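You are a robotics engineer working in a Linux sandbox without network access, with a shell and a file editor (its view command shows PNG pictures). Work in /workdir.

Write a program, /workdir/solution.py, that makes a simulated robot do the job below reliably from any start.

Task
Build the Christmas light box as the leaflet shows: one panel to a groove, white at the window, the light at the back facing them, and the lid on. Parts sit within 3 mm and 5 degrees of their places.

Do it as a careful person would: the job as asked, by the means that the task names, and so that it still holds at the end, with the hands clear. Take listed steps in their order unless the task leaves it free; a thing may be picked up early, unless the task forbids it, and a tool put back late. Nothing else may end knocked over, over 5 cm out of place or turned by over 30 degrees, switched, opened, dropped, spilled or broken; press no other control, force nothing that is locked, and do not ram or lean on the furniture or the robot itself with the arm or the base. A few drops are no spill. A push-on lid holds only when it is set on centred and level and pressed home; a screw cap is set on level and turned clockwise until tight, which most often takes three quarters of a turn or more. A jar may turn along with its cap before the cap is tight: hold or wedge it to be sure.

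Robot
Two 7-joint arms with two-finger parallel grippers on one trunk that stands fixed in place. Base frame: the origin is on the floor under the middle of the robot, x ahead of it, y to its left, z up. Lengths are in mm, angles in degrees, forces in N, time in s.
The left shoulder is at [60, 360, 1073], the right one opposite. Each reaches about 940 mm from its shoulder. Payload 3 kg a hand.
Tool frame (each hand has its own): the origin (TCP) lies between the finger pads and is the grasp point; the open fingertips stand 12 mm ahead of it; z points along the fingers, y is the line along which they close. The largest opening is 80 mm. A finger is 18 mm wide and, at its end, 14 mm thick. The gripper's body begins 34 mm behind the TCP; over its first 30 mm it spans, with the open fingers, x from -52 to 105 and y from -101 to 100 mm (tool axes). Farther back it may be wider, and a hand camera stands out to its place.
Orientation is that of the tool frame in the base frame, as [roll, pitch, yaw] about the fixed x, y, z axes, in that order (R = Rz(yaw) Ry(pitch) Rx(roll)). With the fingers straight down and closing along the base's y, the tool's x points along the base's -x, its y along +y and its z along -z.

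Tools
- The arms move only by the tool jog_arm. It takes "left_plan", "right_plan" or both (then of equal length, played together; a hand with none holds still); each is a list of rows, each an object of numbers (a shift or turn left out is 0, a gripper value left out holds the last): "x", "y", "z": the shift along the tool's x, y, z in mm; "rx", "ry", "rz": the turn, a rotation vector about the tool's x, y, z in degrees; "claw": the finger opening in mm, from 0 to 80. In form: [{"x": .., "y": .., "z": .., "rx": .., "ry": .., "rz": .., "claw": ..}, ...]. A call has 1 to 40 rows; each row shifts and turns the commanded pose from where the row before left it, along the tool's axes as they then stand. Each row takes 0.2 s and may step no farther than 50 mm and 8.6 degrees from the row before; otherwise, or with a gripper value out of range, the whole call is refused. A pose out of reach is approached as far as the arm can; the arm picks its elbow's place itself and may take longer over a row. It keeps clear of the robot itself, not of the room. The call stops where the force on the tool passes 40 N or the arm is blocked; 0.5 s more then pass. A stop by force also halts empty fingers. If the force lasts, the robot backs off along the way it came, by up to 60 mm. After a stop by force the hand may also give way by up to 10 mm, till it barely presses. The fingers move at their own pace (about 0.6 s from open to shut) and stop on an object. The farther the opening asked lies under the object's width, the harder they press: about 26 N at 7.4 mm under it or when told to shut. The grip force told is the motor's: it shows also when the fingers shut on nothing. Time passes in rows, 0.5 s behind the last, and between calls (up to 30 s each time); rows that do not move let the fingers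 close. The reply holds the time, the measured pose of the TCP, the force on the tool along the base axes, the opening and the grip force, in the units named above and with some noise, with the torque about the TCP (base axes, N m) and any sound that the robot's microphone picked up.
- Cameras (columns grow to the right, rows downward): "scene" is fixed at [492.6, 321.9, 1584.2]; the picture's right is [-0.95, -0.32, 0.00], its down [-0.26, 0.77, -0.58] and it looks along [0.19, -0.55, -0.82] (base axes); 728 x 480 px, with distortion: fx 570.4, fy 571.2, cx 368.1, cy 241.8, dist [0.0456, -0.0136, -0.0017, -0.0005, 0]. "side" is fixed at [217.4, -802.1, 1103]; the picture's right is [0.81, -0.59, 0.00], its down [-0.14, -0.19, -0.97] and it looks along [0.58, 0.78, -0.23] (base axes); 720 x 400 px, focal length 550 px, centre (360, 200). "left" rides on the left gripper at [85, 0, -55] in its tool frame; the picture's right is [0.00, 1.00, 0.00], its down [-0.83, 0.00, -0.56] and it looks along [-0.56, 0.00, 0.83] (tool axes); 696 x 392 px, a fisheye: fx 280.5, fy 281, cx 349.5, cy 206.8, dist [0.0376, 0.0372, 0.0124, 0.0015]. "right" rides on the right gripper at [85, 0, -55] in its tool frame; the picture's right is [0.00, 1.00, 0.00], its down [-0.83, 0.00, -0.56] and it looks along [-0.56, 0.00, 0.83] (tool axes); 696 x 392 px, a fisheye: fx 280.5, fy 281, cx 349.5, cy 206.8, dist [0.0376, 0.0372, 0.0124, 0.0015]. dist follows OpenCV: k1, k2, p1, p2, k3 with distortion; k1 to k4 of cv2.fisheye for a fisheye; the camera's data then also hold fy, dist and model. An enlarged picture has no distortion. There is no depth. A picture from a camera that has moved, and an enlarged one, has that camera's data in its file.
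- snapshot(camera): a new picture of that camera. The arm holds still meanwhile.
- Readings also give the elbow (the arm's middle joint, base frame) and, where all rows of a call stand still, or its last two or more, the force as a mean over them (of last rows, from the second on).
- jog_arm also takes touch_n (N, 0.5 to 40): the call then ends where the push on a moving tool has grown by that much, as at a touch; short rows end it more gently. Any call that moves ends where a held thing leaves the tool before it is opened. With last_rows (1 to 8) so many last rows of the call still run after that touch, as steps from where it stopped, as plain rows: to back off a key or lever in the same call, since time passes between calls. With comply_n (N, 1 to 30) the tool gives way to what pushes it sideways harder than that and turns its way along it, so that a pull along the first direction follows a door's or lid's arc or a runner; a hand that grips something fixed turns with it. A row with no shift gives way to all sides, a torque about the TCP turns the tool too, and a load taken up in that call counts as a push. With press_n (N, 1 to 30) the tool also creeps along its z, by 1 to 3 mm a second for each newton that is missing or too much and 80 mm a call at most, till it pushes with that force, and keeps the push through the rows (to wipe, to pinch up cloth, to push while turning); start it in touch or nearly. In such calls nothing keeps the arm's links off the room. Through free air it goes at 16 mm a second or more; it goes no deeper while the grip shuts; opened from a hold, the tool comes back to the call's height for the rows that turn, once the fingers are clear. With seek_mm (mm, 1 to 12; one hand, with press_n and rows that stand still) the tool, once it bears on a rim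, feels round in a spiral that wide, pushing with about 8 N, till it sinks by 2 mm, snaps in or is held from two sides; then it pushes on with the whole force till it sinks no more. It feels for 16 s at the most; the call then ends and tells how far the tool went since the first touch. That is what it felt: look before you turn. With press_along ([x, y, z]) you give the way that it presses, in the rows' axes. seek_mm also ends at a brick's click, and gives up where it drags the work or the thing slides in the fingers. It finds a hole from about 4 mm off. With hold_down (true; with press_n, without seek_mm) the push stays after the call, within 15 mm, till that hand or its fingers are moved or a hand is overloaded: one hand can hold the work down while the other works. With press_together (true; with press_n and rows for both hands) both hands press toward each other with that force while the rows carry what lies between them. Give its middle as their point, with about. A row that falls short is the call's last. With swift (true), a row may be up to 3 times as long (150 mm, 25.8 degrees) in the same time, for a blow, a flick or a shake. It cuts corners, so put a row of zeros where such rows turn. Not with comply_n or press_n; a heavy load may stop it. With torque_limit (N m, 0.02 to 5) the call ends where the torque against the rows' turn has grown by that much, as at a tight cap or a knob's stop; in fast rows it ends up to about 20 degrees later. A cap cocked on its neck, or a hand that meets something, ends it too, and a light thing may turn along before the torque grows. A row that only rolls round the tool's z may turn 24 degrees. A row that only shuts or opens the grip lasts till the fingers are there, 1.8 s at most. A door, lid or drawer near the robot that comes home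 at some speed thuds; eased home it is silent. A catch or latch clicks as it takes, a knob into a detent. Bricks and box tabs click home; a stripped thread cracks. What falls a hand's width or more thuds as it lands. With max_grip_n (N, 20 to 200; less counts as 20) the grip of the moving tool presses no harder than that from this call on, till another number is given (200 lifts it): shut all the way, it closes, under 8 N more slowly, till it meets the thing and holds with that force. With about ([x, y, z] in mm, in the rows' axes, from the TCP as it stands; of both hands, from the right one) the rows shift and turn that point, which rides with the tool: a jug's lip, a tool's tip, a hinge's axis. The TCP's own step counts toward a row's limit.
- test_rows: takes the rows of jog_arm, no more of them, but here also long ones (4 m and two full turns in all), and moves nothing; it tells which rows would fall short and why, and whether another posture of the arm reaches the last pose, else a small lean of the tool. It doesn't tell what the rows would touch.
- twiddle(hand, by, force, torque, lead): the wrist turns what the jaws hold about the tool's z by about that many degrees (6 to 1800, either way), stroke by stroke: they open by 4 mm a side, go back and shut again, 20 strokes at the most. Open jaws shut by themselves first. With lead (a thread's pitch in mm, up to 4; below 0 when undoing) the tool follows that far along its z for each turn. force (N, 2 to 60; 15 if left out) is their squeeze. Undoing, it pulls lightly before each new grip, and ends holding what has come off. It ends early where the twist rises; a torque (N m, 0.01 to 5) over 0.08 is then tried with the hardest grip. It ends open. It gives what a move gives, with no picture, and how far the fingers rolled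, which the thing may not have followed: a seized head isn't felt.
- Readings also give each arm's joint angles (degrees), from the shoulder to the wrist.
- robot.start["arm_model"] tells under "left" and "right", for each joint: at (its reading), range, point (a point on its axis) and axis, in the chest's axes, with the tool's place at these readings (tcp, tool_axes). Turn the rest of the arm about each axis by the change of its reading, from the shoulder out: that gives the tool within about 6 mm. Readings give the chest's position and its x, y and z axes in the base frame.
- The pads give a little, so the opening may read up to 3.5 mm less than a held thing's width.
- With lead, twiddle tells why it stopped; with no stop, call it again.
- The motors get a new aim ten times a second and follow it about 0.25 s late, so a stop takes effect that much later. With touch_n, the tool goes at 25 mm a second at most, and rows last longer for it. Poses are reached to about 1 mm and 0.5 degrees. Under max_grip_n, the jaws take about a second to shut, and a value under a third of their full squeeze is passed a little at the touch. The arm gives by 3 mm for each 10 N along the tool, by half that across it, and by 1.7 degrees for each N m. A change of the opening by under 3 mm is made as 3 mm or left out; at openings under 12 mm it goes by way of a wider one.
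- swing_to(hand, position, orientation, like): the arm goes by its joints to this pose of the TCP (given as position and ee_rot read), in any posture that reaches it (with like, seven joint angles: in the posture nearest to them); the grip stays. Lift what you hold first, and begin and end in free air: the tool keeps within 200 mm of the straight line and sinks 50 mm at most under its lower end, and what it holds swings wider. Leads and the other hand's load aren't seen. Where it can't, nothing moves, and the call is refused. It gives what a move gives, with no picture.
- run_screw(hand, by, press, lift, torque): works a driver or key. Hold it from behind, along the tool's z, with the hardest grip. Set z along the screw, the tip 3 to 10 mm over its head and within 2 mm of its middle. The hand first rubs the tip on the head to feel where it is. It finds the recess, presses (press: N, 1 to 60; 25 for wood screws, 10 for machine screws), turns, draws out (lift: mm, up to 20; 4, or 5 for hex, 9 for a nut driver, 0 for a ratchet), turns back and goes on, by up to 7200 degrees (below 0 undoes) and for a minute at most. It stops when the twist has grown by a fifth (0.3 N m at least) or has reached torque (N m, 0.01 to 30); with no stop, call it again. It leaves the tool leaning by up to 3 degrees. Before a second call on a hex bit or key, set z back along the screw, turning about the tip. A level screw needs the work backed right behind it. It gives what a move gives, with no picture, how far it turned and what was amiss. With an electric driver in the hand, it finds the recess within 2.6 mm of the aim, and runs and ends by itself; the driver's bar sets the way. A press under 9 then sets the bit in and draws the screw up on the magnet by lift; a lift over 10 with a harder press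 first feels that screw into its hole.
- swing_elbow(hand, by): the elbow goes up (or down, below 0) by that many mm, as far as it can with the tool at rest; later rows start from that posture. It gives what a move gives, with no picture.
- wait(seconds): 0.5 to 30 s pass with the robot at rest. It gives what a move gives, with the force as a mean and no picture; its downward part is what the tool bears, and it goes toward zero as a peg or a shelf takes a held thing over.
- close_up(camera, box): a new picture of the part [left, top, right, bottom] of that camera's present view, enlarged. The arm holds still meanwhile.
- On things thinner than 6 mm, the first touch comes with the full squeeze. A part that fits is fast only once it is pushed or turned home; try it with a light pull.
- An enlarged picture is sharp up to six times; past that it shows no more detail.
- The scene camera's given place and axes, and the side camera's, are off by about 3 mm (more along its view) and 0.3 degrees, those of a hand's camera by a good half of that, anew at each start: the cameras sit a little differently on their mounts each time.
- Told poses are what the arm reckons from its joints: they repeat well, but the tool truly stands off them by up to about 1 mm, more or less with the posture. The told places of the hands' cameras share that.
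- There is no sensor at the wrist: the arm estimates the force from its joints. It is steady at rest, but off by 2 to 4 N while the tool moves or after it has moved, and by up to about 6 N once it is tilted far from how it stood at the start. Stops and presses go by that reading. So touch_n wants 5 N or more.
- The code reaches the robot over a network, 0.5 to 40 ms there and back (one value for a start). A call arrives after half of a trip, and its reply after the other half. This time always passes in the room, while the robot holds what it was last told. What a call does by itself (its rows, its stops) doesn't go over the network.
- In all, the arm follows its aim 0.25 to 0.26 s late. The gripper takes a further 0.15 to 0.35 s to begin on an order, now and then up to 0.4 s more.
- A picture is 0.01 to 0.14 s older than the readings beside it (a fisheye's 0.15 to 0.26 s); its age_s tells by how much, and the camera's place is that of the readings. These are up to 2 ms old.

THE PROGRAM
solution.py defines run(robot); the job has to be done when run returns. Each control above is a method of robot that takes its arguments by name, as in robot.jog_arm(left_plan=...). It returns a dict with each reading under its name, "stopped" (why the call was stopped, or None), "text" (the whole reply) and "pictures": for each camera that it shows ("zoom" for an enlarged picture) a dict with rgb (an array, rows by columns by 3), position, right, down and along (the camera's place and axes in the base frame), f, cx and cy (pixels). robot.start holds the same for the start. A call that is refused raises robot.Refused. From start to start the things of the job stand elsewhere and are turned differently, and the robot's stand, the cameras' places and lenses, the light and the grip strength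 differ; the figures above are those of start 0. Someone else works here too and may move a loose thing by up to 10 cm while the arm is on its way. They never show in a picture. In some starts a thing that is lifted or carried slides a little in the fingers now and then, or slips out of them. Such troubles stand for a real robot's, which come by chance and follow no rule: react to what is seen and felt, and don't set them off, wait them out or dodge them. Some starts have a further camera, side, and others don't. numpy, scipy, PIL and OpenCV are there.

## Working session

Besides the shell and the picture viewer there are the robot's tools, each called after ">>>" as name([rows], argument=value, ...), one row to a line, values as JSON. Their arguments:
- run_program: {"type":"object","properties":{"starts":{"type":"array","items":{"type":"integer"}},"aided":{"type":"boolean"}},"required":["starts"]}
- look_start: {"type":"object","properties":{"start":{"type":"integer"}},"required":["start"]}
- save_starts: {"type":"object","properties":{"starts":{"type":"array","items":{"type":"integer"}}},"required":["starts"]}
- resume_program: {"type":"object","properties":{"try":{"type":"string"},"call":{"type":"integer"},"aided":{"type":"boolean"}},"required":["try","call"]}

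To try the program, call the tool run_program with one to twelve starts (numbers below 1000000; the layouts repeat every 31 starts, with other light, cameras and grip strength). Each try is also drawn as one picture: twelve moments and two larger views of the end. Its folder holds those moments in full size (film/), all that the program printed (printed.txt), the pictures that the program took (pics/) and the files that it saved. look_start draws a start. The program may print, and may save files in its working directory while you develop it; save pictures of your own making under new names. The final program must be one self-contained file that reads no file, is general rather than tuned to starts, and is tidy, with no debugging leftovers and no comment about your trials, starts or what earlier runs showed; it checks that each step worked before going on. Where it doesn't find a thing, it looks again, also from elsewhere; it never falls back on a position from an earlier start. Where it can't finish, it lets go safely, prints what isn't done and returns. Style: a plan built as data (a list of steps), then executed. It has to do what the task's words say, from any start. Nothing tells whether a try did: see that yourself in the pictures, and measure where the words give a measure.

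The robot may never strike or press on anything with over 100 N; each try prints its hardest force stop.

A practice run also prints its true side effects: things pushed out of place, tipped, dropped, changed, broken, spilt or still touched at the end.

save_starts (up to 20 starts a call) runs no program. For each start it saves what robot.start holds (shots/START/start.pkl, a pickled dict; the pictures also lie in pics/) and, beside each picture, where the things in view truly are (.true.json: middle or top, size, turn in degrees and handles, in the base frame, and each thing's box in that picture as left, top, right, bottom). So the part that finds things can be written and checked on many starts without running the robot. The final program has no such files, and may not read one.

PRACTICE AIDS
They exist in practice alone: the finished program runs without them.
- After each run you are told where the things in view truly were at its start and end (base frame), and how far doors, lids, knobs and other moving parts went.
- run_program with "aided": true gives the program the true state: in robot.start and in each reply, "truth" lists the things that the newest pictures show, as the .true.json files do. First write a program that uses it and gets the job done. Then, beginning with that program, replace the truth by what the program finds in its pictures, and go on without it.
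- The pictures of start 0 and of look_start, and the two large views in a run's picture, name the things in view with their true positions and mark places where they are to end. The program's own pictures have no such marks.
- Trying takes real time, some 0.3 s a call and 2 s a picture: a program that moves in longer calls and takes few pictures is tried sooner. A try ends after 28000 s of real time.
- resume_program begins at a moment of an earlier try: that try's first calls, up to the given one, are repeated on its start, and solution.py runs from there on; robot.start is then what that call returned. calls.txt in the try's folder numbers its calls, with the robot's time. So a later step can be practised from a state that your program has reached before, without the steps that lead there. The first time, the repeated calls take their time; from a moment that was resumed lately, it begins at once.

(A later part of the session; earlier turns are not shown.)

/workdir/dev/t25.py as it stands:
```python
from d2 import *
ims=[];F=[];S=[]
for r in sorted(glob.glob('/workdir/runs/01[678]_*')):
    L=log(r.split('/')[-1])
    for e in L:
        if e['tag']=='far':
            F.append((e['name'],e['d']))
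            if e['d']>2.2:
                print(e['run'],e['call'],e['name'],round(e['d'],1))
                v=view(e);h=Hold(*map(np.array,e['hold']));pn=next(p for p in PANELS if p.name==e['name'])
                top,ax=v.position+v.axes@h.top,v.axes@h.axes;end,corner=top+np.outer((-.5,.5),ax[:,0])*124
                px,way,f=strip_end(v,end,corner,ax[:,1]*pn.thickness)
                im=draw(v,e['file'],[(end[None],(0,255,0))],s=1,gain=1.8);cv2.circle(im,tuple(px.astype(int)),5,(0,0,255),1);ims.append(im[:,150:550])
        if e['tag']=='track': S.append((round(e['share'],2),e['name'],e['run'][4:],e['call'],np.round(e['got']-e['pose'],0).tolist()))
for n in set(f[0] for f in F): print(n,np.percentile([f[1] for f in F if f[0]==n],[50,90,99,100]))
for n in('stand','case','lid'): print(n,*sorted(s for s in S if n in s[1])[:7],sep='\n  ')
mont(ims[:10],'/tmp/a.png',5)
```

View /tmp/a.png

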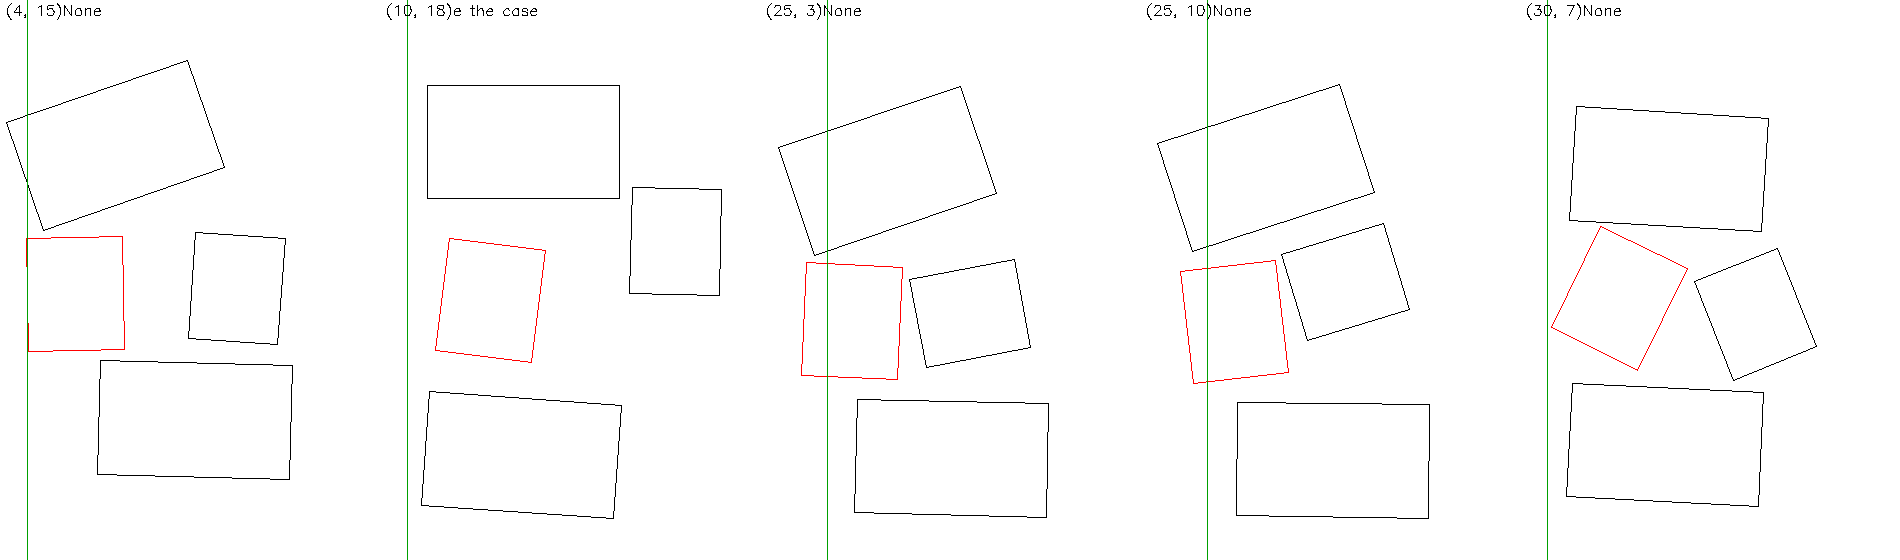

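>>> run_program(starts=[25,56,87,55,57,59,61,53,222,223,228,233], aided=true)

```text
start 25: the program ran to its end; ended at 325 s after 263 calls; force stops 0; side effects: none; picture: runs/027_start25/film.png
truly, at the start (base frame, mm): light box case middle [843.0, -188.0, 789.0], turned 10.0 degrees; white snowman panel middle [717.0, 9.0, 793.0], turned -72.0 degrees; green fir panel middle [772.0, -372.0, 793.0], turned -91.0 degrees; red cottage panel middle [640.0, -371.0, 793.0], turned -91.0 degrees; gold deer panel middle [843.0, 49.0, 793.0], turned -72.0 degrees; teal forest panel middle [780.0, 29.0, 793.0], turned -72.0 degrees; purple mountain panel middle [706.0, -371.0, 793.0], turned -91.0 degrees; blue sky panel middle [906.0, 69.0, 793.0], turned -72.0 degrees; light panel middle [840.0, -372.0, 793.0], turned -91.0 degrees; red light box lid middle [676.0, -172.0, 757.0], turned -93.0 degrees; low wall middle [757.0, 675.0, 774.0], turned -90.0 degrees; battery tea light middle [660.0, 300.0, 760.0], turned -90.0 degrees
truly, at the end (base frame, mm): light box case middle [772.0, -205.0, 789.0], turned 11.0 degrees; white snowman panel middle [780.0, -250.0, 791.0], turned 11.0 degrees; green fir panel middle [777.0, -238.0, 791.0], turned 11.0 degrees; red cottage panel middle [775.0, -226.0, 791.0], turned 11.0 degrees; gold deer panel middle [773.0, -214.0, 791.0], turned 11.0 degrees; teal forest panel middle [771.0, -202.0, 791.0], turned 11.0 degrees; purple mountain panel middle [769.0, -191.0, 791.0], turned 11.0 degrees; blue sky panel middle [766.0, -179.0, 791.0], turned 11.0 degrees; light panel middle [763.0, -162.0, 791.0], turned 11.0 degrees; red light box lid middle [772.0, -206.0, 844.0], turned 11.0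 degrees; slotted stand middle [742.0, -372.0, 750.0], turned -90.0 degrees; low wall middle [757.0, 675.0, 774.0], turned -90.0 degrees; battery tea light middle [660.0, 300.0, 760.0], turned -90.0 degrees
The light box is built.

start 56: the program ran to its end; ended at 345 s after 278 calls; force stops 0; side effects: none; picture: runs/027_start56/film.png
truly, at the start (base frame, mm): light box case middle [843.0, -189.0, 789.0], turned 10.0 degrees; white snowman panel middle [717.0, 8.0, 793.0], turned -72.0 degrees; green fir panel middle [771.0, -372.0, 793.0], turned -91.0 degrees; red cottage panel middle [639.0, -371.0, 793.0], turned -91.0 degrees; gold deer panel middle [843.0, 48.0, 793.0], turned -72.0 degrees; teal forest panel middle [780.0, 28.0, 793.0], turned -72.0 degrees; purple mountain panel middle [705.0, -371.0, 793.0], turned -91.0 degrees; blue sky panel middle [906.0, 68.0, 793.0], turned -72.0 degrees; light panel middle [840.0, -373.0, 793.0], turned -91.0 degrees; red light box lid middle [676.0, -172.0, 757.0], turned -93.0 degrees; slotted stand middle [741.0, -372.0, 750.0], turned -91.0 degrees; tiny present middle [660.0, 230.0, 754.0], turned -90.0 degrees; model lamp post middle [725.0, 230.0, 775.0], turned -90.0 degrees; slotted stand middle [814.0, 39.0, 750.0], turned -72.0 degrees; battery tea light middle [660.0, 300.0, 760.0], turned -90.0 degrees; gold tree middle [795.0, 230.0, 777.0], turned -90.0 degrees
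truly, at the end (base frame, mm): light box case middle [771.0, -194.0, 789.0], turned 16.0 degrees; white snowman panel middle [783.0, -238.0, 791.0], turned 16.0 degrees; green fir panel middle [779.0, -226.0, 791.0], turned 15.0 degrees; red cottage panel middle [776.0, -215.0, 791.0], turned 16.0 degrees; gold deer panel middle [773.0, -203.0, 791.0], turned 15.0 degrees; teal forest panel middle [770.0, -191.0, 791.0], turned 16.0 degrees; purple mountain panel middle [767.0, -179.0, 791.0], turned 16.0 degrees; blue sky panel middle [763.0, -168.0, 791.0], turned 16.0 degrees; light panel middle [759.0, -152.0, 791.0], turned 16.0 degrees; red light box lid middle [772.0, -194.0, 844.0], turned 15.0 degrees; slotted stand middle [741.0, -372.0, 750.0], turned -91.0 degrees
The light box is built.

start 87: the program ran to its end; ended at 384 s after 293 calls; force stops 0; side effects: none; picture: runs/027_start87/film.png
truly, at the start (base frame, mm): light box case middle [843.0, -189.0, 789.0], turned 10.0 degrees; white snowman panel middle [717.0, 8.0, 793.0], turned -72.0 degrees; green fir panel middle [771.0, -372.0, 793.0], turned -91.0 degrees; red cottage panel middle [639.0, -371.0, 793.0], turned -91.0 degrees; gold deer panel middle [843.0, 48.0, 793.0], turned -72.0 degrees; teal forest panel middle [780.0, 28.0, 793.0], turned -72.0 degrees; purple mountain panel middle [705.0, -371.0, 793.0], turned -91.0 degrees; blue sky panel middle [906.0, 68.0, 793.0], turned -72.0 degrees; light panel middle [840.0, -373.0, 793.0], turned -91.0 degrees; red light box lid middle [676.0, -172.0, 757.0], turned -93.0 degrees; tiny present middle [660.0, 230.0, 754.0], turned -90.0 degrees; model lamp post middle [725.0, 230.0, 775.0], turned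 -90.0 degrees; battery tea light middle [660.0, 300.0, 760.0], turned -90.0 degrees; snowman figure middle [730.0, 305.0, 770.0], turned -90.0 degrees; gold tree middle [795.0, 230.0, 777.0], turned -90.0 degrees; slotted stand middle [814.0, 39.0, 750.0], turned -72.0 degrees
truly, at the end (base frame, mm): light box case middle [772.0, -207.0, 789.0], turned 13.0 degrees; white snowman panel middle [782.0, -251.0, 791.0], turned 13.0 degrees; green fir panel middle [779.0, -239.0, 791.0], turned 13.0 degrees; red cottage panel middle [776.0, -227.0, 791.0], turned 13.0 degrees; gold deer panel middle [774.0, -216.0, 791.0], turned 13.0 degrees; teal forest panel middle [771.0, -204.0, 791.0], turned 13.0 degrees; purple mountain panel middle [769.0, -192.0, 791.0], turned 13.0 degrees; blue sky panel middle [766.0, -181.0, 791.0], turned 13.0 degrees; light panel middle [762.0, -165.0, 791.0], turned 13.0 degrees; red light box lid middle [772.0, -207.0, 844.0], turned 12.0 degrees; slotted stand middle [741.0, -372.0, 750.0], turned -91.0 degrees
Setback while trying to bring the case within reach: the lid is not where it was.
The light box is built.

start 55: the program ran to its end; ended at 330 s after 263 calls; force stops 0; side effects: none; picture: runs/027_start55/film.png
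truly, at the start (base frame, mm): light box case middle [820.0, -195.0, 789.0], turned 10.0 degrees; white snowman panel middle [671.0, -2.0, 793.0], turned -91.0 degrees; green fir panel middle [727.0, -420.0, 793.0], turned -98.0 degrees; red cottage panel middle [597.0, -402.0, 793.0], turned -98.0 degrees; gold deer panel middle [803.0, -5.0, 793.0], turned -91.0 degrees; teal forest panel middle [737.0, -3.0, 793.0], turned -91.0 degrees; purple mountain panel middle [662.0, -411.0, 793.0], turned -98.0 degrees; blue sky panel middle [869.0, -6.0, 793.0], turned -91.0 degrees; light panel middle [795.0, -429.0, 793.0], turned -98.0 degrees; red light box lid middle [653.0, -239.0, 757.0], turned -88.0 degrees; slotted stand middle [697.0, -416.0, 750.0], turned -98.0 degrees; low wall middle [707.0, 625.0, 774.0], turned -90.0 degrees; low wall middle [753.0, 625.0, 774.0], turned -90.0 degrees; wall stand middle [730.0, 625.0, 749.0], turned -90.0 degrees
truly, at the end (base frame, mm): light box case middle [773.0, -216.0, 789.0], turned 10.0 degrees; white snowman panel middle [780.0, -261.0, 791.0], turned 10.0 degrees; green fir panel middle [778.0, -249.0, 791.0], turned 10.0 degrees; red cottage panel middle [776.0, -237.0, 791.0], turned 10.0 degrees; gold deer panel middle [774.0, -225.0, 791.0], turned 10.0 degrees; teal forest panel middle [772.0, -214.0, 791.0], turned 10.0 degrees; purple mountain panel middle [770.0, -201.0, 791.0], turned 10.0 degrees; blue sky panel middle [768.0, -190.0, 791.0], turned 10.0 degrees; light panel middle [765.0, -173.0, 791.0], turned 10.0 degrees; red light box lid middle [773.0, -217.0, 844.0], turned 10.0 degrees; slotted stand middle [698.0, -416.0, 750.0], turned -98.0 degrees; low wall middle [707.0, 625.0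, 774.0], turned -90.0 degrees; low wall middle [753.0, 625.0, 774.0], turned -90.0 degrees; wall stand middle [730.0, 625.0, 749.0], turned -90.0 degrees
The light box is built.

start 57: the program ran to its end; ended at 445 s after 341 calls; force stops 0; side effects: none; picture: runs/027_start57/film.png
truly, at the start (base frame, mm): light box case middle [801.0, -106.0, 789.0], turned 174.0 degrees; white snowman panel middle [668.0, 97.0, 793.0], turned -88.0 degrees; green fir panel middle [799.0, -334.0, 793.0], turned -93.0 degrees; red cottage panel middle [667.0, -326.0, 793.0], turned -93.0 degrees; gold deer panel middle [800.0, 101.0, 793.0], turned -88.0 degrees; teal forest panel middle [734.0, 99.0, 793.0], turned -88.0 degrees; purple mountain panel middle [733.0, -330.0, 793.0], turned -93.0 degrees; blue sky panel middle [866.0, 102.0, 793.0], turned -88.0 degrees; light panel middle [867.0, -338.0, 793.0], turned -93.0 degrees; red light box lid middle [646.0, -111.0, 757.0], turned -97.0 degrees
truly, at the end (base frame, mm): light box case middle [797.0, -105.0, 789.0], turned 174.0 degrees; white snowman panel middle [802.0, -60.0, 791.0], turned 174.0 degrees; green fir panel middle [801.0, -72.0, 791.0], turned 174.0 degrees; red cottage panel middle [799.0, -84.0, 791.0], turned 174.0 degrees; gold deer panel middle [798.0, -96.0, 791.0], turned 174.0 degrees; teal forest panel middle [797.0, -108.0, 791.0], turned 174.0 degrees; purple mountain panel middle [796.0, -119.0, 791.0], turned 174.0 degrees; blue sky panel middle [794.0, -132.0, 791.0], turned 173.0 degrees; light panel middle [792.0, -148.0, 791.0], turned 174.0 degrees; red light box lid middle [797.0, -106.0, 844.0], turned -6.0 degrees; slotted stand middle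 [752.0, -332.0, 750.0], turned -93.0 degrees
Setback while trying to put the gold deer panel in: stopped in row 5 (right hand): the held thing left the tool; the commanded pose is now the measured one.
Setback while trying to put the blue sky panel in: stopped in row 5 (right hand): the held thing left the tool; the commanded pose is now the measured one.
Setback while trying to put the blue sky panel in: the panel seems to have turned in the fingers.
The light box is built.

start 59: the program ran to its end; ended at 307 s after 265 calls; force stops 0; side effects: none; picture: runs/027_start59/film.png
truly, at the start (base frame, mm): light box case middle [819.0, -110.0, 789.0], turned -79.0 degrees; white snowman panel middle [649.0, 68.0, 793.0], turned -87.0 degrees; green fir panel middle [770.0, -324.0, 793.0], turned -89.0 degrees; red cottage panel middle [638.0, -326.0, 793.0], turned -89.0 degrees; gold deer panel middle [780.0, 75.0, 793.0], turned -87.0 degrees; teal forest panel middle [715.0, 71.0, 793.0], turned -87.0 degrees; purple mountain panel middle [704.0, -325.0, 793.0], turned -89.0 degrees; blue sky panel middle [846.0, 78.0, 793.0], turned -87.0 degrees; light panel middle [839.0, -324.0, 793.0], turned -89.0 degrees; red light box lid middle [660.0, -119.0, 757.0], turned -81.0 degrees; model lamp post middle [725.0, 280.0, 775.0], turned -90.0 degrees; tiny present middle [660.0, 280.0, 754.0], turned -90.0 degrees; slotted stand middle [750.0, 73.0, 750.0], turned -87.0 degrees; gold tree middle [795.0, 280.0, 777.0], turned -90.0 degrees; slotted stand middle [740.0, -325.0, 750.0], turned -89.0 degrees; snowman figure middle [730.0, 355.0, 770.0], turned -90.0 degrees
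truly, at the end (base frame, mm): light box case middle [782.0, -116.0, 789.0], turned -93.0 degrees; white snowman panel middle [737.0, -114.0, 791.0], turned -93.0 degrees; green fir panel middle [749.0, -115.0, 791.0], turned -93.0 degrees; red cottage panel middle [761.0, -115.0, 791.0], turned -93.0 degrees; gold deer panel middle [774.0, -115.0, 791.0], turned -93.0 degrees; teal forest panel middle [785.0, -116.0, 791.0], turned -93.0 degrees; purple mountain panel middle [797.0, -116.0, 791.0], turned -93.0 degrees; blue sky panel middle [809.0, -117.0, 791.0], turned -93.0 degrees; light panel middle [825.0, -118.0, 791.0], turned -93.0 degrees; red light box lid middle [782.0, -116.0, 844.0], turned -93.0 degrees; slotted stand middle [742.0, -325.0, 750.0], turned -88.0 degrees
The light box is built.

start 61: the program ran to its end; ended at 344 s after 265 calls; force stops 0; side effects: none; picture: runs/027_start61/film.png
truly, at the start (base frame, mm): light box case middle [831.0, -188.0, 789.0], turned 92.0 degrees; white snowman panel middle [608.0, 7.0, 793.0], turned -93.0 degrees; green fir panel middle [714.0, -358.0, 793.0], turned -93.0 degrees; red cottage panel middle [583.0, -351.0, 793.0], turned -93.0 degrees; gold deer panel middle [740.0, 0.0, 793.0], turned -93.0 degrees; teal forest panel middle [674.0, 4.0, 793.0], turned -93.0 degrees; purple mountain panel middle [649.0, -355.0, 793.0], turned -93.0 degrees; blue sky panel middle [806.0, -4.0, 793.0], turned -93.0 degrees; light panel middle [783.0, -362.0, 793.0], turned -93.0 degrees; red light box lid middle [655.0, -180.0, 757.0], turned -109.0 degrees; slotted stand middle [710.0, 2.0, 750.0], turned -93.0 degrees; model lamp post middle [675.0, 230.0, 775.0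], turned -90.0 degrees; tiny present middle [610.0, 230.0, 754.0], turned -90.0 degrees; slotted stand middle [684.0, -357.0, 750.0], turned -93.0 degrees; gold tree middle [745.0, 230.0, 777.0], turned -90.0 degrees; red roof middle [840.0, 215.0, 774.0], turned -90.0 degrees
truly, at the end (base frame, mm): light box case middle [792.0, -198.0, 789.0], turned 108.0 degrees; white snowman panel middle [835.0, -185.0, 791.0], turned 108.0 degrees; green fir panel middle [823.0, -188.0, 791.0], turned 108.0 degrees; red cottage panel middle [812.0, -192.0, 791.0], turned 108.0 degrees; gold deer panel middle [800.0, -196.0, 791.0], turned 108.0 degrees; teal forest panel middle [789.0, -199.0, 791.0], turned 108.0 degrees; purple mountain panel middle [778.0, -203.0, 791.0], turned 108.0 degrees; blue sky panel middle [766.0, -207.0, 791.0], turned 108.0 degrees; light panel middle [751.0, -212.0, 791.0], turned 108.0 degrees; red light box lid middle [792.0, -199.0, 844.0], turned -72.0 degrees; slotted stand middle [685.0, -356.0, 750.0], turned -93.0 degrees; low wall middle [707.0, 675.0, 774.0], turned -90.0 degrees
The light box is built.

start 53: the program ran to its end; ended at 363 s after 272 calls; force stops 0; side effects: none; picture: runs/027_start53/film.png
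truly, at the start (base frame, mm): light box case middle [784.0, -136.0, 789.0], turned 87.0 degrees; white snowman panel middle [619.0, 78.0, 793.0], turned -95.0 degrees; green fir panel middle [808.0, -360.0, 793.0], turned -92.0 degrees; red cottage panel middle [676.0, -356.0, 793.0], turned -92.0 degrees; gold deer panel middle [751.0, 66.0, 793.0], turned -95.0 degrees; teal forest panel middle [685.0, 72.0, 793.0], turned -95.0 degrees; purple mountain panel middle [742.0, -358.0, 793.0], turned -92.0 degrees; blue sky panel middle [817.0, 60.0, 793.0], turned -95.0 degrees; light panel middle [877.0, -362.0, 793.0], turned -92.0 degrees; red light box lid middle [630.0, -173.0, 757.0], turned -81.0 degrees; model lamp post middle [675.0, 230.0, 775.0], turned -90.0 degrees; tiny present middle [610.0, 230.0, 754.0], turned -90.0 degrees; slotted stand middle [721.0, 69.0, 750.0], turned -95.0 degrees; gold tree middle [745.0, 230.0, 777.0], turned -90.0 degrees; snowman figure middle [680.0, 305.0, 770.0], turned -90.0 degrees; battery tea light middle [610.0, 300.0, 760.0], turned -90.0 degrees
truly, at the end (base frame, mm): light box case middle [758.0, -136.0, 789.0], turned 98.0 degrees; white snowman panel middle [803.0, -130.0, 791.0], turned 98.0 degrees; green fir panel middle [791.0, -132.0, 791.0], turned 98.0 degrees; red cottage panel middle [779.0, -133.0, 791.0], turned 98.0 degrees; gold deer panel middle [767.0, -135.0, 791.0], turned 98.0 degrees; teal forest panel middle [756.0, -136.0, 791.0], turned 98.0 degrees; purple mountain panel middle [744.0, -138.0, 791.0], turned 98.0 degrees; blue sky panel middle [732.0, -140.0, 791.0], turned 98.0 degrees; light panel middle [716.0, -142.0, 791.0], turned 98.0 degrees; red light box lid middle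 [758.0, -136.0, 844.0], turned -82.0 degrees; slotted stand middle [776.0, -359.0, 750.0], turned -92.0 degrees; low wall middle [707.0, 675.0, 774.0], turned -90.0 degrees
The light box is built.

start 222: the program ran to its end; ended at 340 s after 254 calls; force stops 0; side effects: none; picture: runs/027_start222/film.png
truly, at the start (base frame, mm): light box case middle [799.0, -141.0, 789.0], turned 85.0 degrees; white snowman panel middle [648.0, 50.0, 793.0], turned -87.0 degrees; green fir panel middle [711.0, -306.0, 793.0], turned -86.0 degrees; red cottage panel middle [579.0, -315.0, 793.0], turned -86.0 degrees; gold deer panel middle [780.0, 56.0, 793.0], turned -87.0 degrees; teal forest panel middle [714.0, 53.0, 793.0], turned -87.0 degrees; purple mountain panel middle [645.0, -310.0, 793.0], turned -86.0 degrees; blue sky panel middle [846.0, 59.0, 793.0], turned -87.0 degrees; light panel middle [779.0, -301.0, 793.0], turned -86.0 degrees; red light box lid middle [633.0, -123.0, 757.0], turned -90.0 degrees; slotted stand middle [680.0, -308.0, 750.0], turned -86.0 degrees; battery tea light middle [610.0, 350.0, 760.0], turned -90.0 degrees; low wall middle [707.0, 725.0, 774.0], turned -90.0 degrees; snowman figure middle [680.0, 355.0, 770.0], turned -90.0 degrees; snowy base middle [755.0, 520.0, 749.0], turned -90.0 degrees; tiny present middle [610.0, 280.0, 754.0], turned -90.0 degrees
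truly, at the end (base frame, mm): light box case middle [759.0, -137.0, 789.0], turned 101.0 degrees; white snowman panel middle [804.0, -129.0, 791.0], turned 101.0 degrees; green fir panel middle [792.0, -131.0, 791.0], turned 101.0 degrees; red cottage panel middle [780.0, -133.0, 791.0], turned 101.0 degrees; gold deer panel middle [768.0, -135.0, 791.0], turned 101.0 degrees; teal forest panel middle [757.0, -138.0, 791.0], turned 101.0 degrees; purple mountain panel middle [745.0, -139.0, 791.0], turned 101.0 degrees; blue sky panel middle [733.0, -142.0, 791.0], turned 101.0 degrees; light panel middle [717.0, -145.0, 791.0], turned 100.0 degrees; red light box lid middle [759.0, -138.0, 844.0], turned -79.0 degrees; slotted stand middle [681.0, -308.0, 750.0], turned -86.0 degrees; battery tea light middle [610.0, 350.0, 760.0], turned -90.0 degrees; low wall middle [707.0, 725.0, 774.0], turned -90.0 degrees; snowman figure middle [680.0, 355.0, 770.0], turned -90.0 degrees; snowy base middle [755.0, 520.0, 749.0], turned -90.0 degrees; tiny present middle [610.0, 280.0, 754.0], turned -90.0 degrees
The light box is built.

start 223: the program ran to its end; ended at 337 s after 263 calls; force stops 0; side effects: none; picture: runs/027_start223/film.png
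truly, at the start (base frame, mm): light box case middle [801.0, -151.0, 789.0], turned 46.0 degrees; white snowman panel middle [613.0, 80.0, 793.0], turned -104.0 degrees; green fir panel middle [758.0, -368.0, 793.0], turned -97.0 degrees; red cottage panel middle [627.0, -353.0, 793.0], turned -97.0 degrees; gold deer panel middle [741.0, 48.0, 793.0], turned -104.0 degrees; teal forest panel middle [677.0, 64.0, 793.0], turned -104.0 degrees; purple mountain panel middle [692.0, -360.0, 793.0], turned -97.0 degrees; blue sky panel middle [805.0, 32.0, 793.0], turned -104.0 degrees; light panel middle [826.0, -376.0, 793.0], turned -97.0 degrees; red light box lid middle [619.0, -167.0, 757.0], turned 73.0 degrees; low wall middle [707.0, 675.0, 774.0], turned -90.0 degrees; slotted stand middle [727.0, -365.0, 750.0], turned -97.0 degrees
truly, at the end (base frame, mm): light box case middle [754.0, -155.0, 789.0], turned 28.0 degrees; white snowman panel middle [775.0, -196.0, 791.0], turned 28.0 degrees; green fir panel middle [769.0, -184.0, 791.0], turned 28.0 degrees; red cottage panel middle [764.0, -174.0, 791.0], turned 28.0 degrees; gold deer panel middle [758.0, -163.0, 791.0], turned 28.0 degrees; teal forest panel middle [753.0, -153.0, 791.0], turned 28.0 degrees; purple mountain panel middle [747.0, -143.0, 791.0], turned 28.0 degrees; blue sky panel middle [741.0, -132.0, 791.0], turned 28.0 degrees; light panel middle [734.0, -117.0, 791.0], turned 28.0 degrees; red light box lid middle [753.0, -155.0, 844.0], turned 28.0 degrees; slotted stand middle [727.0, -365.0, 750.0], turned -97.0 degrees; low wall middle [707.0, 675.0, 774.0], turned -90.0 degrees
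The light box is built.

start 228: the program ran to its end; ended at 338 s after 265 calls; force stops 0; side effects: none; picture: runs/027_start228/film.png
truly, at the start (base frame, mm): light box case middle [856.0, -229.0, 789.0], turned 91.0 degrees; white snowman panel middle [650.0, 20.0, 793.0], turned -98.0 degrees; green fir panel middle [763.0, -423.0, 793.0], turned -94.0 degrees; red cottage panel middle [632.0, -413.0, 793.0], turned -94.0 degrees; gold deer panel middle [781.0, 1.0, 793.0], turned -98.0 degrees; teal forest panel middle [716.0, 10.0, 793.0], turned -98.0 degrees; purple mountain panel middle [698.0, -418.0, 793.0], turned -94.0 degrees; blue sky panel middle [846.0, -9.0, 793.0], turned -98.0 degrees; light panel middle [832.0, -428.0, 793.0], turned -94.0 degrees; red light box lid middle [682.0, -244.0, 757.0], turned -77.0 degrees
truly, at the end (base frame, mm): light box case middle [806.0, -229.0, 789.0], turned 116.0 degrees; white snowman panel middle [847.0, -209.0, 791.0], turned 116.0 degrees; green fir panel middle [836.0, -215.0, 791.0], turned 117.0 degrees; red cottage panel middle [825.0, -220.0, 791.0], turned 117.0 degrees; gold deer panel middle [815.0, -225.0, 791.0], turned 116.0 degrees; teal forest panel middle [804.0, -230.0, 791.0], turned 116.0 degrees; purple mountain panel middle [793.0, -235.0, 791.0], turned 116.0 degrees; blue sky panel middle [782.0, -241.0, 791.0], turned 116.0 degrees; light panel middle [768.0, -249.0, 791.0], turned 116.0 degrees; red light box lid middle [806.0, -229.0, 844.0], turned -64.0 degrees; slotted stand middle [734.0, -421.0, 750.0], turned -94.0 degrees
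The light box is built.

start 233: the program ran to its end; ended at 402 s after 333 calls; force stops 0; side effects: none; picture: runs/027_start233/film.png
truly, at the start (base frame, mm): light box case middle [840.0, -178.0, 789.0], turned -90.0 degrees; white snowman panel middle [649.0, 32.0, 793.0], turned -87.0 degrees; green fir panel middle [737.0, -371.0, 793.0], turned -97.0 degrees; red cottage panel middle [606.0, -355.0, 793.0], turned -97.0 degrees; gold deer panel middle [781.0, 38.0, 793.0], turned -87.0 degrees; teal forest panel middle [715.0, 35.0, 793.0], turned -87.0 degrees; purple mountain panel middle [672.0, -363.0, 793.0], turned -97.0 degrees; blue sky panel middle [847.0, 41.0, 793.0], turned -87.0 degrees; light panel middle [805.0, -380.0, 793.0], turned -97.0 degrees; red light box lid middle [689.0, -156.0, 757.0], turned -73.0 degrees; low wall middle [707.0, 675.0, 774.0], turned -90.0 degrees; slotted stand middle [707.0, -368.0, 750.0], turned -97.0 degrees; battery tea light middle [610.0, 300.0, 760.0], turned -90.0 degrees; low wall middle [753.0, 675.0, 774.0], turned -90.0 degrees; wall stand middle [730.0, 675.0, 749.0], turned -90.0 degrees; snowy base middle [755.0, 470.0, 749.0], turned -90.0 degrees
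truly, at the end (base frame, mm): light box case middle [805.0, -195.0, 789.0], turned -100.0 degrees; white snowman panel middle [760.0, -187.0, 791.0], turned -100.0 degrees; green fir panel middle [772.0, -189.0, 791.0], turned -100.0 degrees; red cottage panel middle [784.0, -192.0, 791.0], turned -100.0 degrees; gold deer panel middle [796.0, -193.0, 791.0], turned -100.0 degrees; teal forest panel middle [808.0, -195.0, 791.0], turned -100.0 degrees; purple mountain panel middle [819.0, -197.0, 791.0], turned -100.0 degrees; blue sky panel middle [831.0, -199.0, 791.0], turned -100.0 degrees; light panel middle [848.0, -202.0, 791.0], turned -100.0 degrees; red light box lid middle [805.0, -194.0, 844.0], turned -100.0 degrees; low wall middle [707.0, 675.0, 774.0], turned -90.0 degrees; slotted stand middle [707.0, -368.0, 750.0], turned -97.0 degrees; battery tea light middle [610.0, 300.0, 760.0], turned -90.0 degrees; wall stand middle [730.0, 675.0, 749.0], turned -90.0 degrees; low wall middle [753.0, 675.0, 774.0], turned -90.0 degrees; snowy base middle [755.0, 470.0, 749.0], turned -90.0 degrees
Setback while trying to put the red cottage panel in: stopped in row 4 (right hand): the held thing left the tool; the commanded pose is now the measured one.
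Setback while trying to put the blue sky panel in: stopped in row 5 (right hand): the held thing left the tool; the commanded pose is now the measured one.
The light box is built.
```

```bash
cd /workdir; grep -n -B5 -A8 "seems to have" runs/027_start57/notes.txt | cut -c1-170; grep -h "plan\|track l\|push" runs/027_start25/notes.txt | cut -c1-150 | grep -v "^ *[0-9]* *[0-9]*   track left stand.*moved \[-\?[ 0]" ; cd dev; sed -i "s/01\[678\]_\*/02[047]_*/" t25.py; python t25.py 2>&1 | cut -c1-150; grep -h "STOP" ../runs/02[47]_*/notes.txt | grep -v "left the tool" | awk '{print $7,$(NF-4),$(NF-1),$NF}' | tr '\n' ';'
```

```text
94-252   327   held blue  slid [-0.7 -0.3 -0.7] [ 0.  -0.4  0. ] 0.9675585 err [ 0.8 -0.5 -0.7] tilt 4.4/4
95-252   327   track case [ 797.4 -104.5  174.4] moved [ 0.2 -0.2  0. ] err [-0.6 -0.5  0.4] dz 0.0 0.94
96-256   328   held blue  slid [-0.9 -0.6 -0.8] [-0.  -0.4 -0. ] 0.9721421 err [ 1.4 -0.5 -0.7] tilt 4.0/4
97-256   328   track case [ 797.3 -104.6  174.4] moved [-0.  -0.1 -0. ] err [-0.7 -0.6  0.4] dz 0.6 0.92
98-258   331   far 5.73 tilt 4
99:258   331 SETBACK the panel seems to have turned in the fingers
100-276   354   held blue  slid [-0.8 -0.3 -0.9] [ 0.  -0.3  0. ] 0.9669657 err [ 1.5 -0.1 -0.6] tilt 3.9/4
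101-276   354   track case [ 796.1 -105.3  173.5] moved [0.9 0.6 0.1] err [-0.9 -0.3  0.5] dz 0.6 0.95
102-280   356   held blue  slid [-0.7 -0.4 -1. ] [-0.  -0.3  0. ] 0.96504086 err [ 1.1 -0.6 -0.3] tilt 4.2/4
103-280   356   track case [ 795.7 -105.3  173.5] moved [-0.4  0.  -0. ] err [-1.3 -0.3  0.5] dz 0.5 0.94
104-287   366   track case [ 795.1 -105.4  173.9] moved [-0.6 -0.1  0.4] err [-0.9 -0.4 -0.1] dz 0.3 0.95
105-287   366   filling 0.91 true [-0.8  0.3  0. ] tilt 0
106-287   366 put the light panel in
107-289   370   track right stand [ 751.9 -332.7  -93.5] moved [ 0.4 -0.  -0.1] err [-0.1 -0.7 -0.5] dz 0.6 0.98
 14    21   plan lid [-50. -10.  10.] (0.0, 0.0, 770.0, 273.1018285109729, 0.0, 21.0) front 585.00
 16    26   track lid [ 676.2 -168.   -93. ] moved [0.9 2.1 0.1] err [ 0.2  4.  -0. ] dz -2.0 0.75
 23    35   track lid [ 625.5 -177.7  -83.3] moved [ 0.2  2.4 -0.2] err [ 1.5  2.3 -0.3] dz -5.4 1.00
 23    35   plan case [-75. -20.   0.] (-61.5, -3.0, 832.0, 90.0, 0.0, 10.0) front 585.00
 32    49   plan left stand [-155.  -45.    0.] (0.0, -99.0, 836.0, 0.0, 0.0, 2.0) front 585.00
 34    56   track left stand [811.2  39.  -72.3] moved [-1.6 -1.5  0.2] err [-2.8 -0.  -0.3] dz -4.8 0.98
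 43    71   track left stand [658.8  -4.4 -72.3] moved [1.1 0.1 0.1] err [-2.2  0.6 -0.3] dz -3.8 0.96
239   281   track lid [ 625.7 -178.9  -83.3] moved [ 0.2 -1.1 -0. ] err [ 1.7  1.1 -0.3] dz -6.4 1.00
255   305 push the right stand back
255   305 push the left stand back
262   321   track left stand [809.9  40.5 -72.4] moved [-1.3  1.5 -0.1] err [-0.1  1.5 -0.4] dz -4.8 0.99
027_start57 258 blue sky 5.7
white snowman [0.2 0.6 1.9 2.2]
red cottage [0.2 0.4 0.6 1.6]
purple mountain [0.2 0.6 0.8 1.2]
gold deer [0.2 0.6 0.7 0.8]
blue sky [0.2 0.4 0.8 5.7]
light [0.2 0.6 1.8 2.1]
teal forest [0.2 0.6 1.5 1.9]
green fir [0.2 0.4 0.6 0.7]
stand
  (0.73, 'right stand', 'start165', 332, [2.0, -4.0, 0.0])
  (0.73, 'right stand', 'start165', 364, [3.0, -3.0, 0.0])
  (0.73, 'right stand', 'start165', 396, [2.0, -4.0, 0.0])
  (0.91, 'right stand', 'start165', 299, [2.0, -4.0, 0.0])
  (0.92, 'left stand', 'start167', 99, [0.0, 0.0, -0.0])
  (0.92, 'left stand', 'start57', 106, [-0.0, -0.0, 0.0])
  (0.92, 'left stand', 'start57', 139, [1.0, 0.0, -0.0])
case
  (0.72, 'case', 'start189', 198, [-0.0, 0.0, 0.0])
  (0.79, 'case', 'start189', 174, [-0.0, -0.0, 0.0])
  (0.79, 'case', 'start189', 194, [-0.0, -1.0, 0.0])
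  (0.79, 'case', 'start195', 231, [0.0, 1.0, -1.0])
  (0.8, 'case', 'start173', 211, [0.0, -0.0, -0.0])
  (0.82, 'case', 'start161', 225, [0.0, 0.0, -0.0])
  (0.82, 'case', 'start189', 122, [-0.0, 1.0, 0.0])
lid
  (0.11, 'lid', 'start87', 18, [8.0, 11.0, 0.0])
  (0.34, 'lid', 'start197', 18, [9.0, 9.0, -3.0])
  (0.68, 'lid', 'start186', 225, [-2.0, 1.0, -0.0])
  (0.7, 'lid', 'start169', 232, [-2.0, 1.0, -0.0])
  (0.72, 'lid', 'start165', 254, [-1.0, 0.0, 0.0])
  (0.72, 'lid', 'start173', 227, [-1.0, -1.0, -0.0])
  (0.72, 'lid', 'start56', 18, [-2.0, 1.0, 0.0])
16 856.2] -0.7] 20.80;15 860.8] 1.3] 20.50;16 856.3] 3.3] 20.90;16 857.8] 2.5] 20.60;15 856.9] 2.2] 20.80;15 856.6] -0.6] 20.80;15 856.3] 0.1] 20.80;15 856.9] 1.5] 20.80;16 856.7] 2.0] 20.70;15 856.8] 0.6] 20.90;16 857.4] 0.9] 20.60;16 857.4] 0.3] 20.70;15 857.1] 0.5] 20.80;17 856.9] 2.8] 20.40;16 856.9] 1.9] 20.70;16 856.3] -0.4] 21.00;15 857.6] 0.1] 20.70;17 856.4] 0.8] 20.50;15 856.8] 0.5] 21.00;16 857.4] -0.1] 20.80;15 856.8] -0.1] 20.60;16 856.7] 1.9] 20.70;15 857.8] 0.2] 20.70;
```

View /workdir/runs/027_start25/film.png

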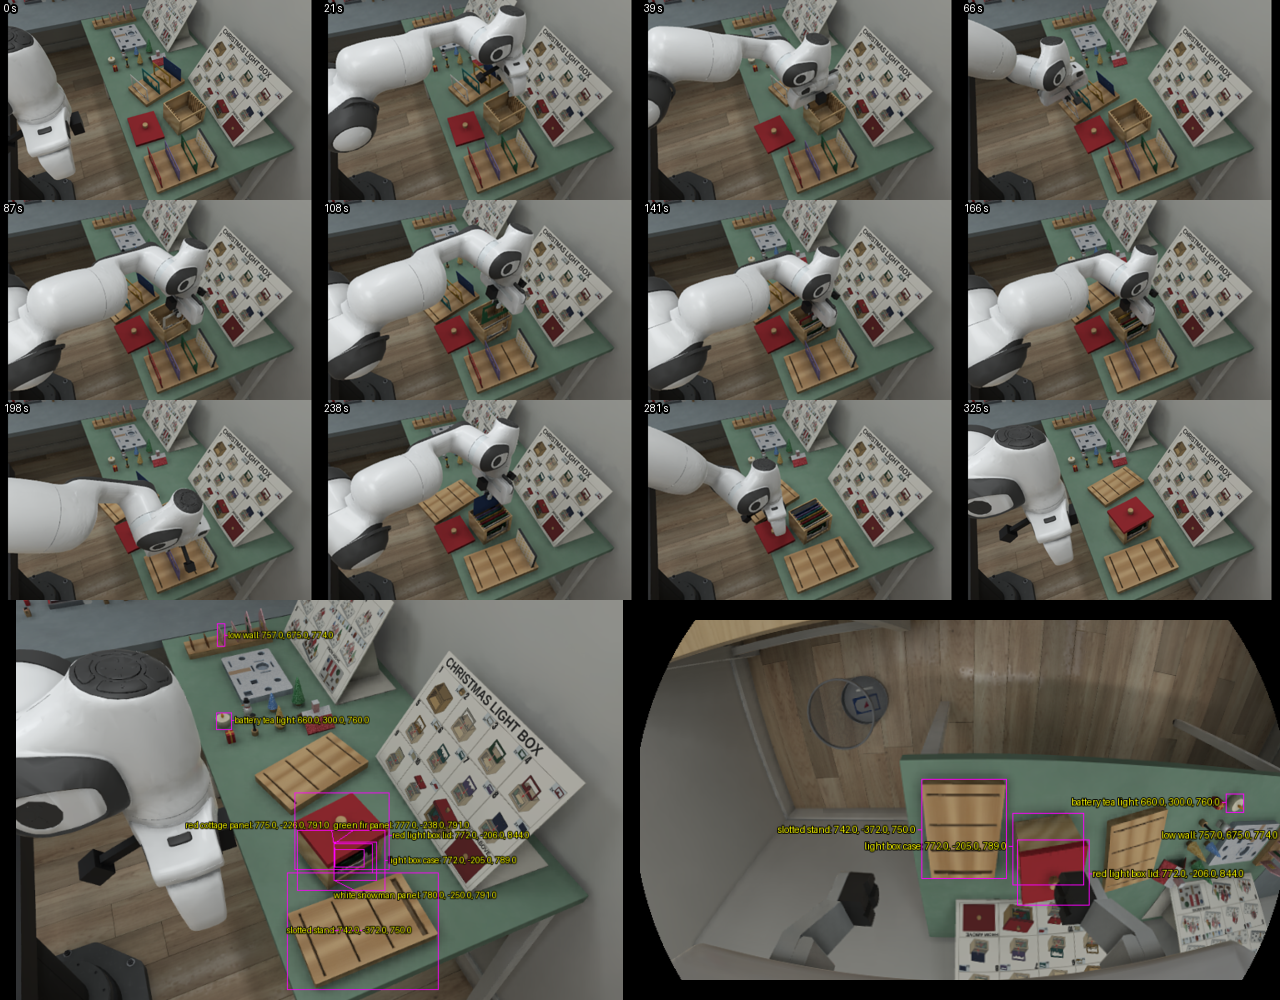

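```bash
cd /workdir; ls; ls dev; wc -l dev/full.py solution.py; cat dev/mk.sh
```

```text
dev
pics
runs
shots
solution.py
start0
w
base.py
d2.py
data.py
drop.py
e1.py
e2.py
e3.py
e4.py
e5.py
e6_body.py
full.py
full_v1.py
head.py
inject.py
kin.py
l1.py
lay.py
loc.py
mk.sh
mont.py
ov.py
s1.bak
s1.py
s2.bak
s2.py
s3.bak
s3.py
sol_backup.py
t1.py
t10.py
t11.py
t12.py
t13.py
t14.py
t15.py
t16.py
t17.py
t18.py
t19.py
t2.py
t20.py
t21.py
t22.py
t23.py
t24.py
t25.py
t26.py
t27.py
t28.py
t29.py
t3.py
t30.py
t31.py
t32.py
t4.py
t5.py
t6.py
t7.py
t8.py
t9.py
vis.py
wrap.py
  1273 dev/full.py
  1353 solution.py
  2626 total
cd /workdir; cat dev/s1.py dev/s2.py dev/s3.py > dev/full.py; cat dev/full.py ${1:-dev/wrap.py} > solution.py; python -c "import solution"; rm -rf __pycache__
```

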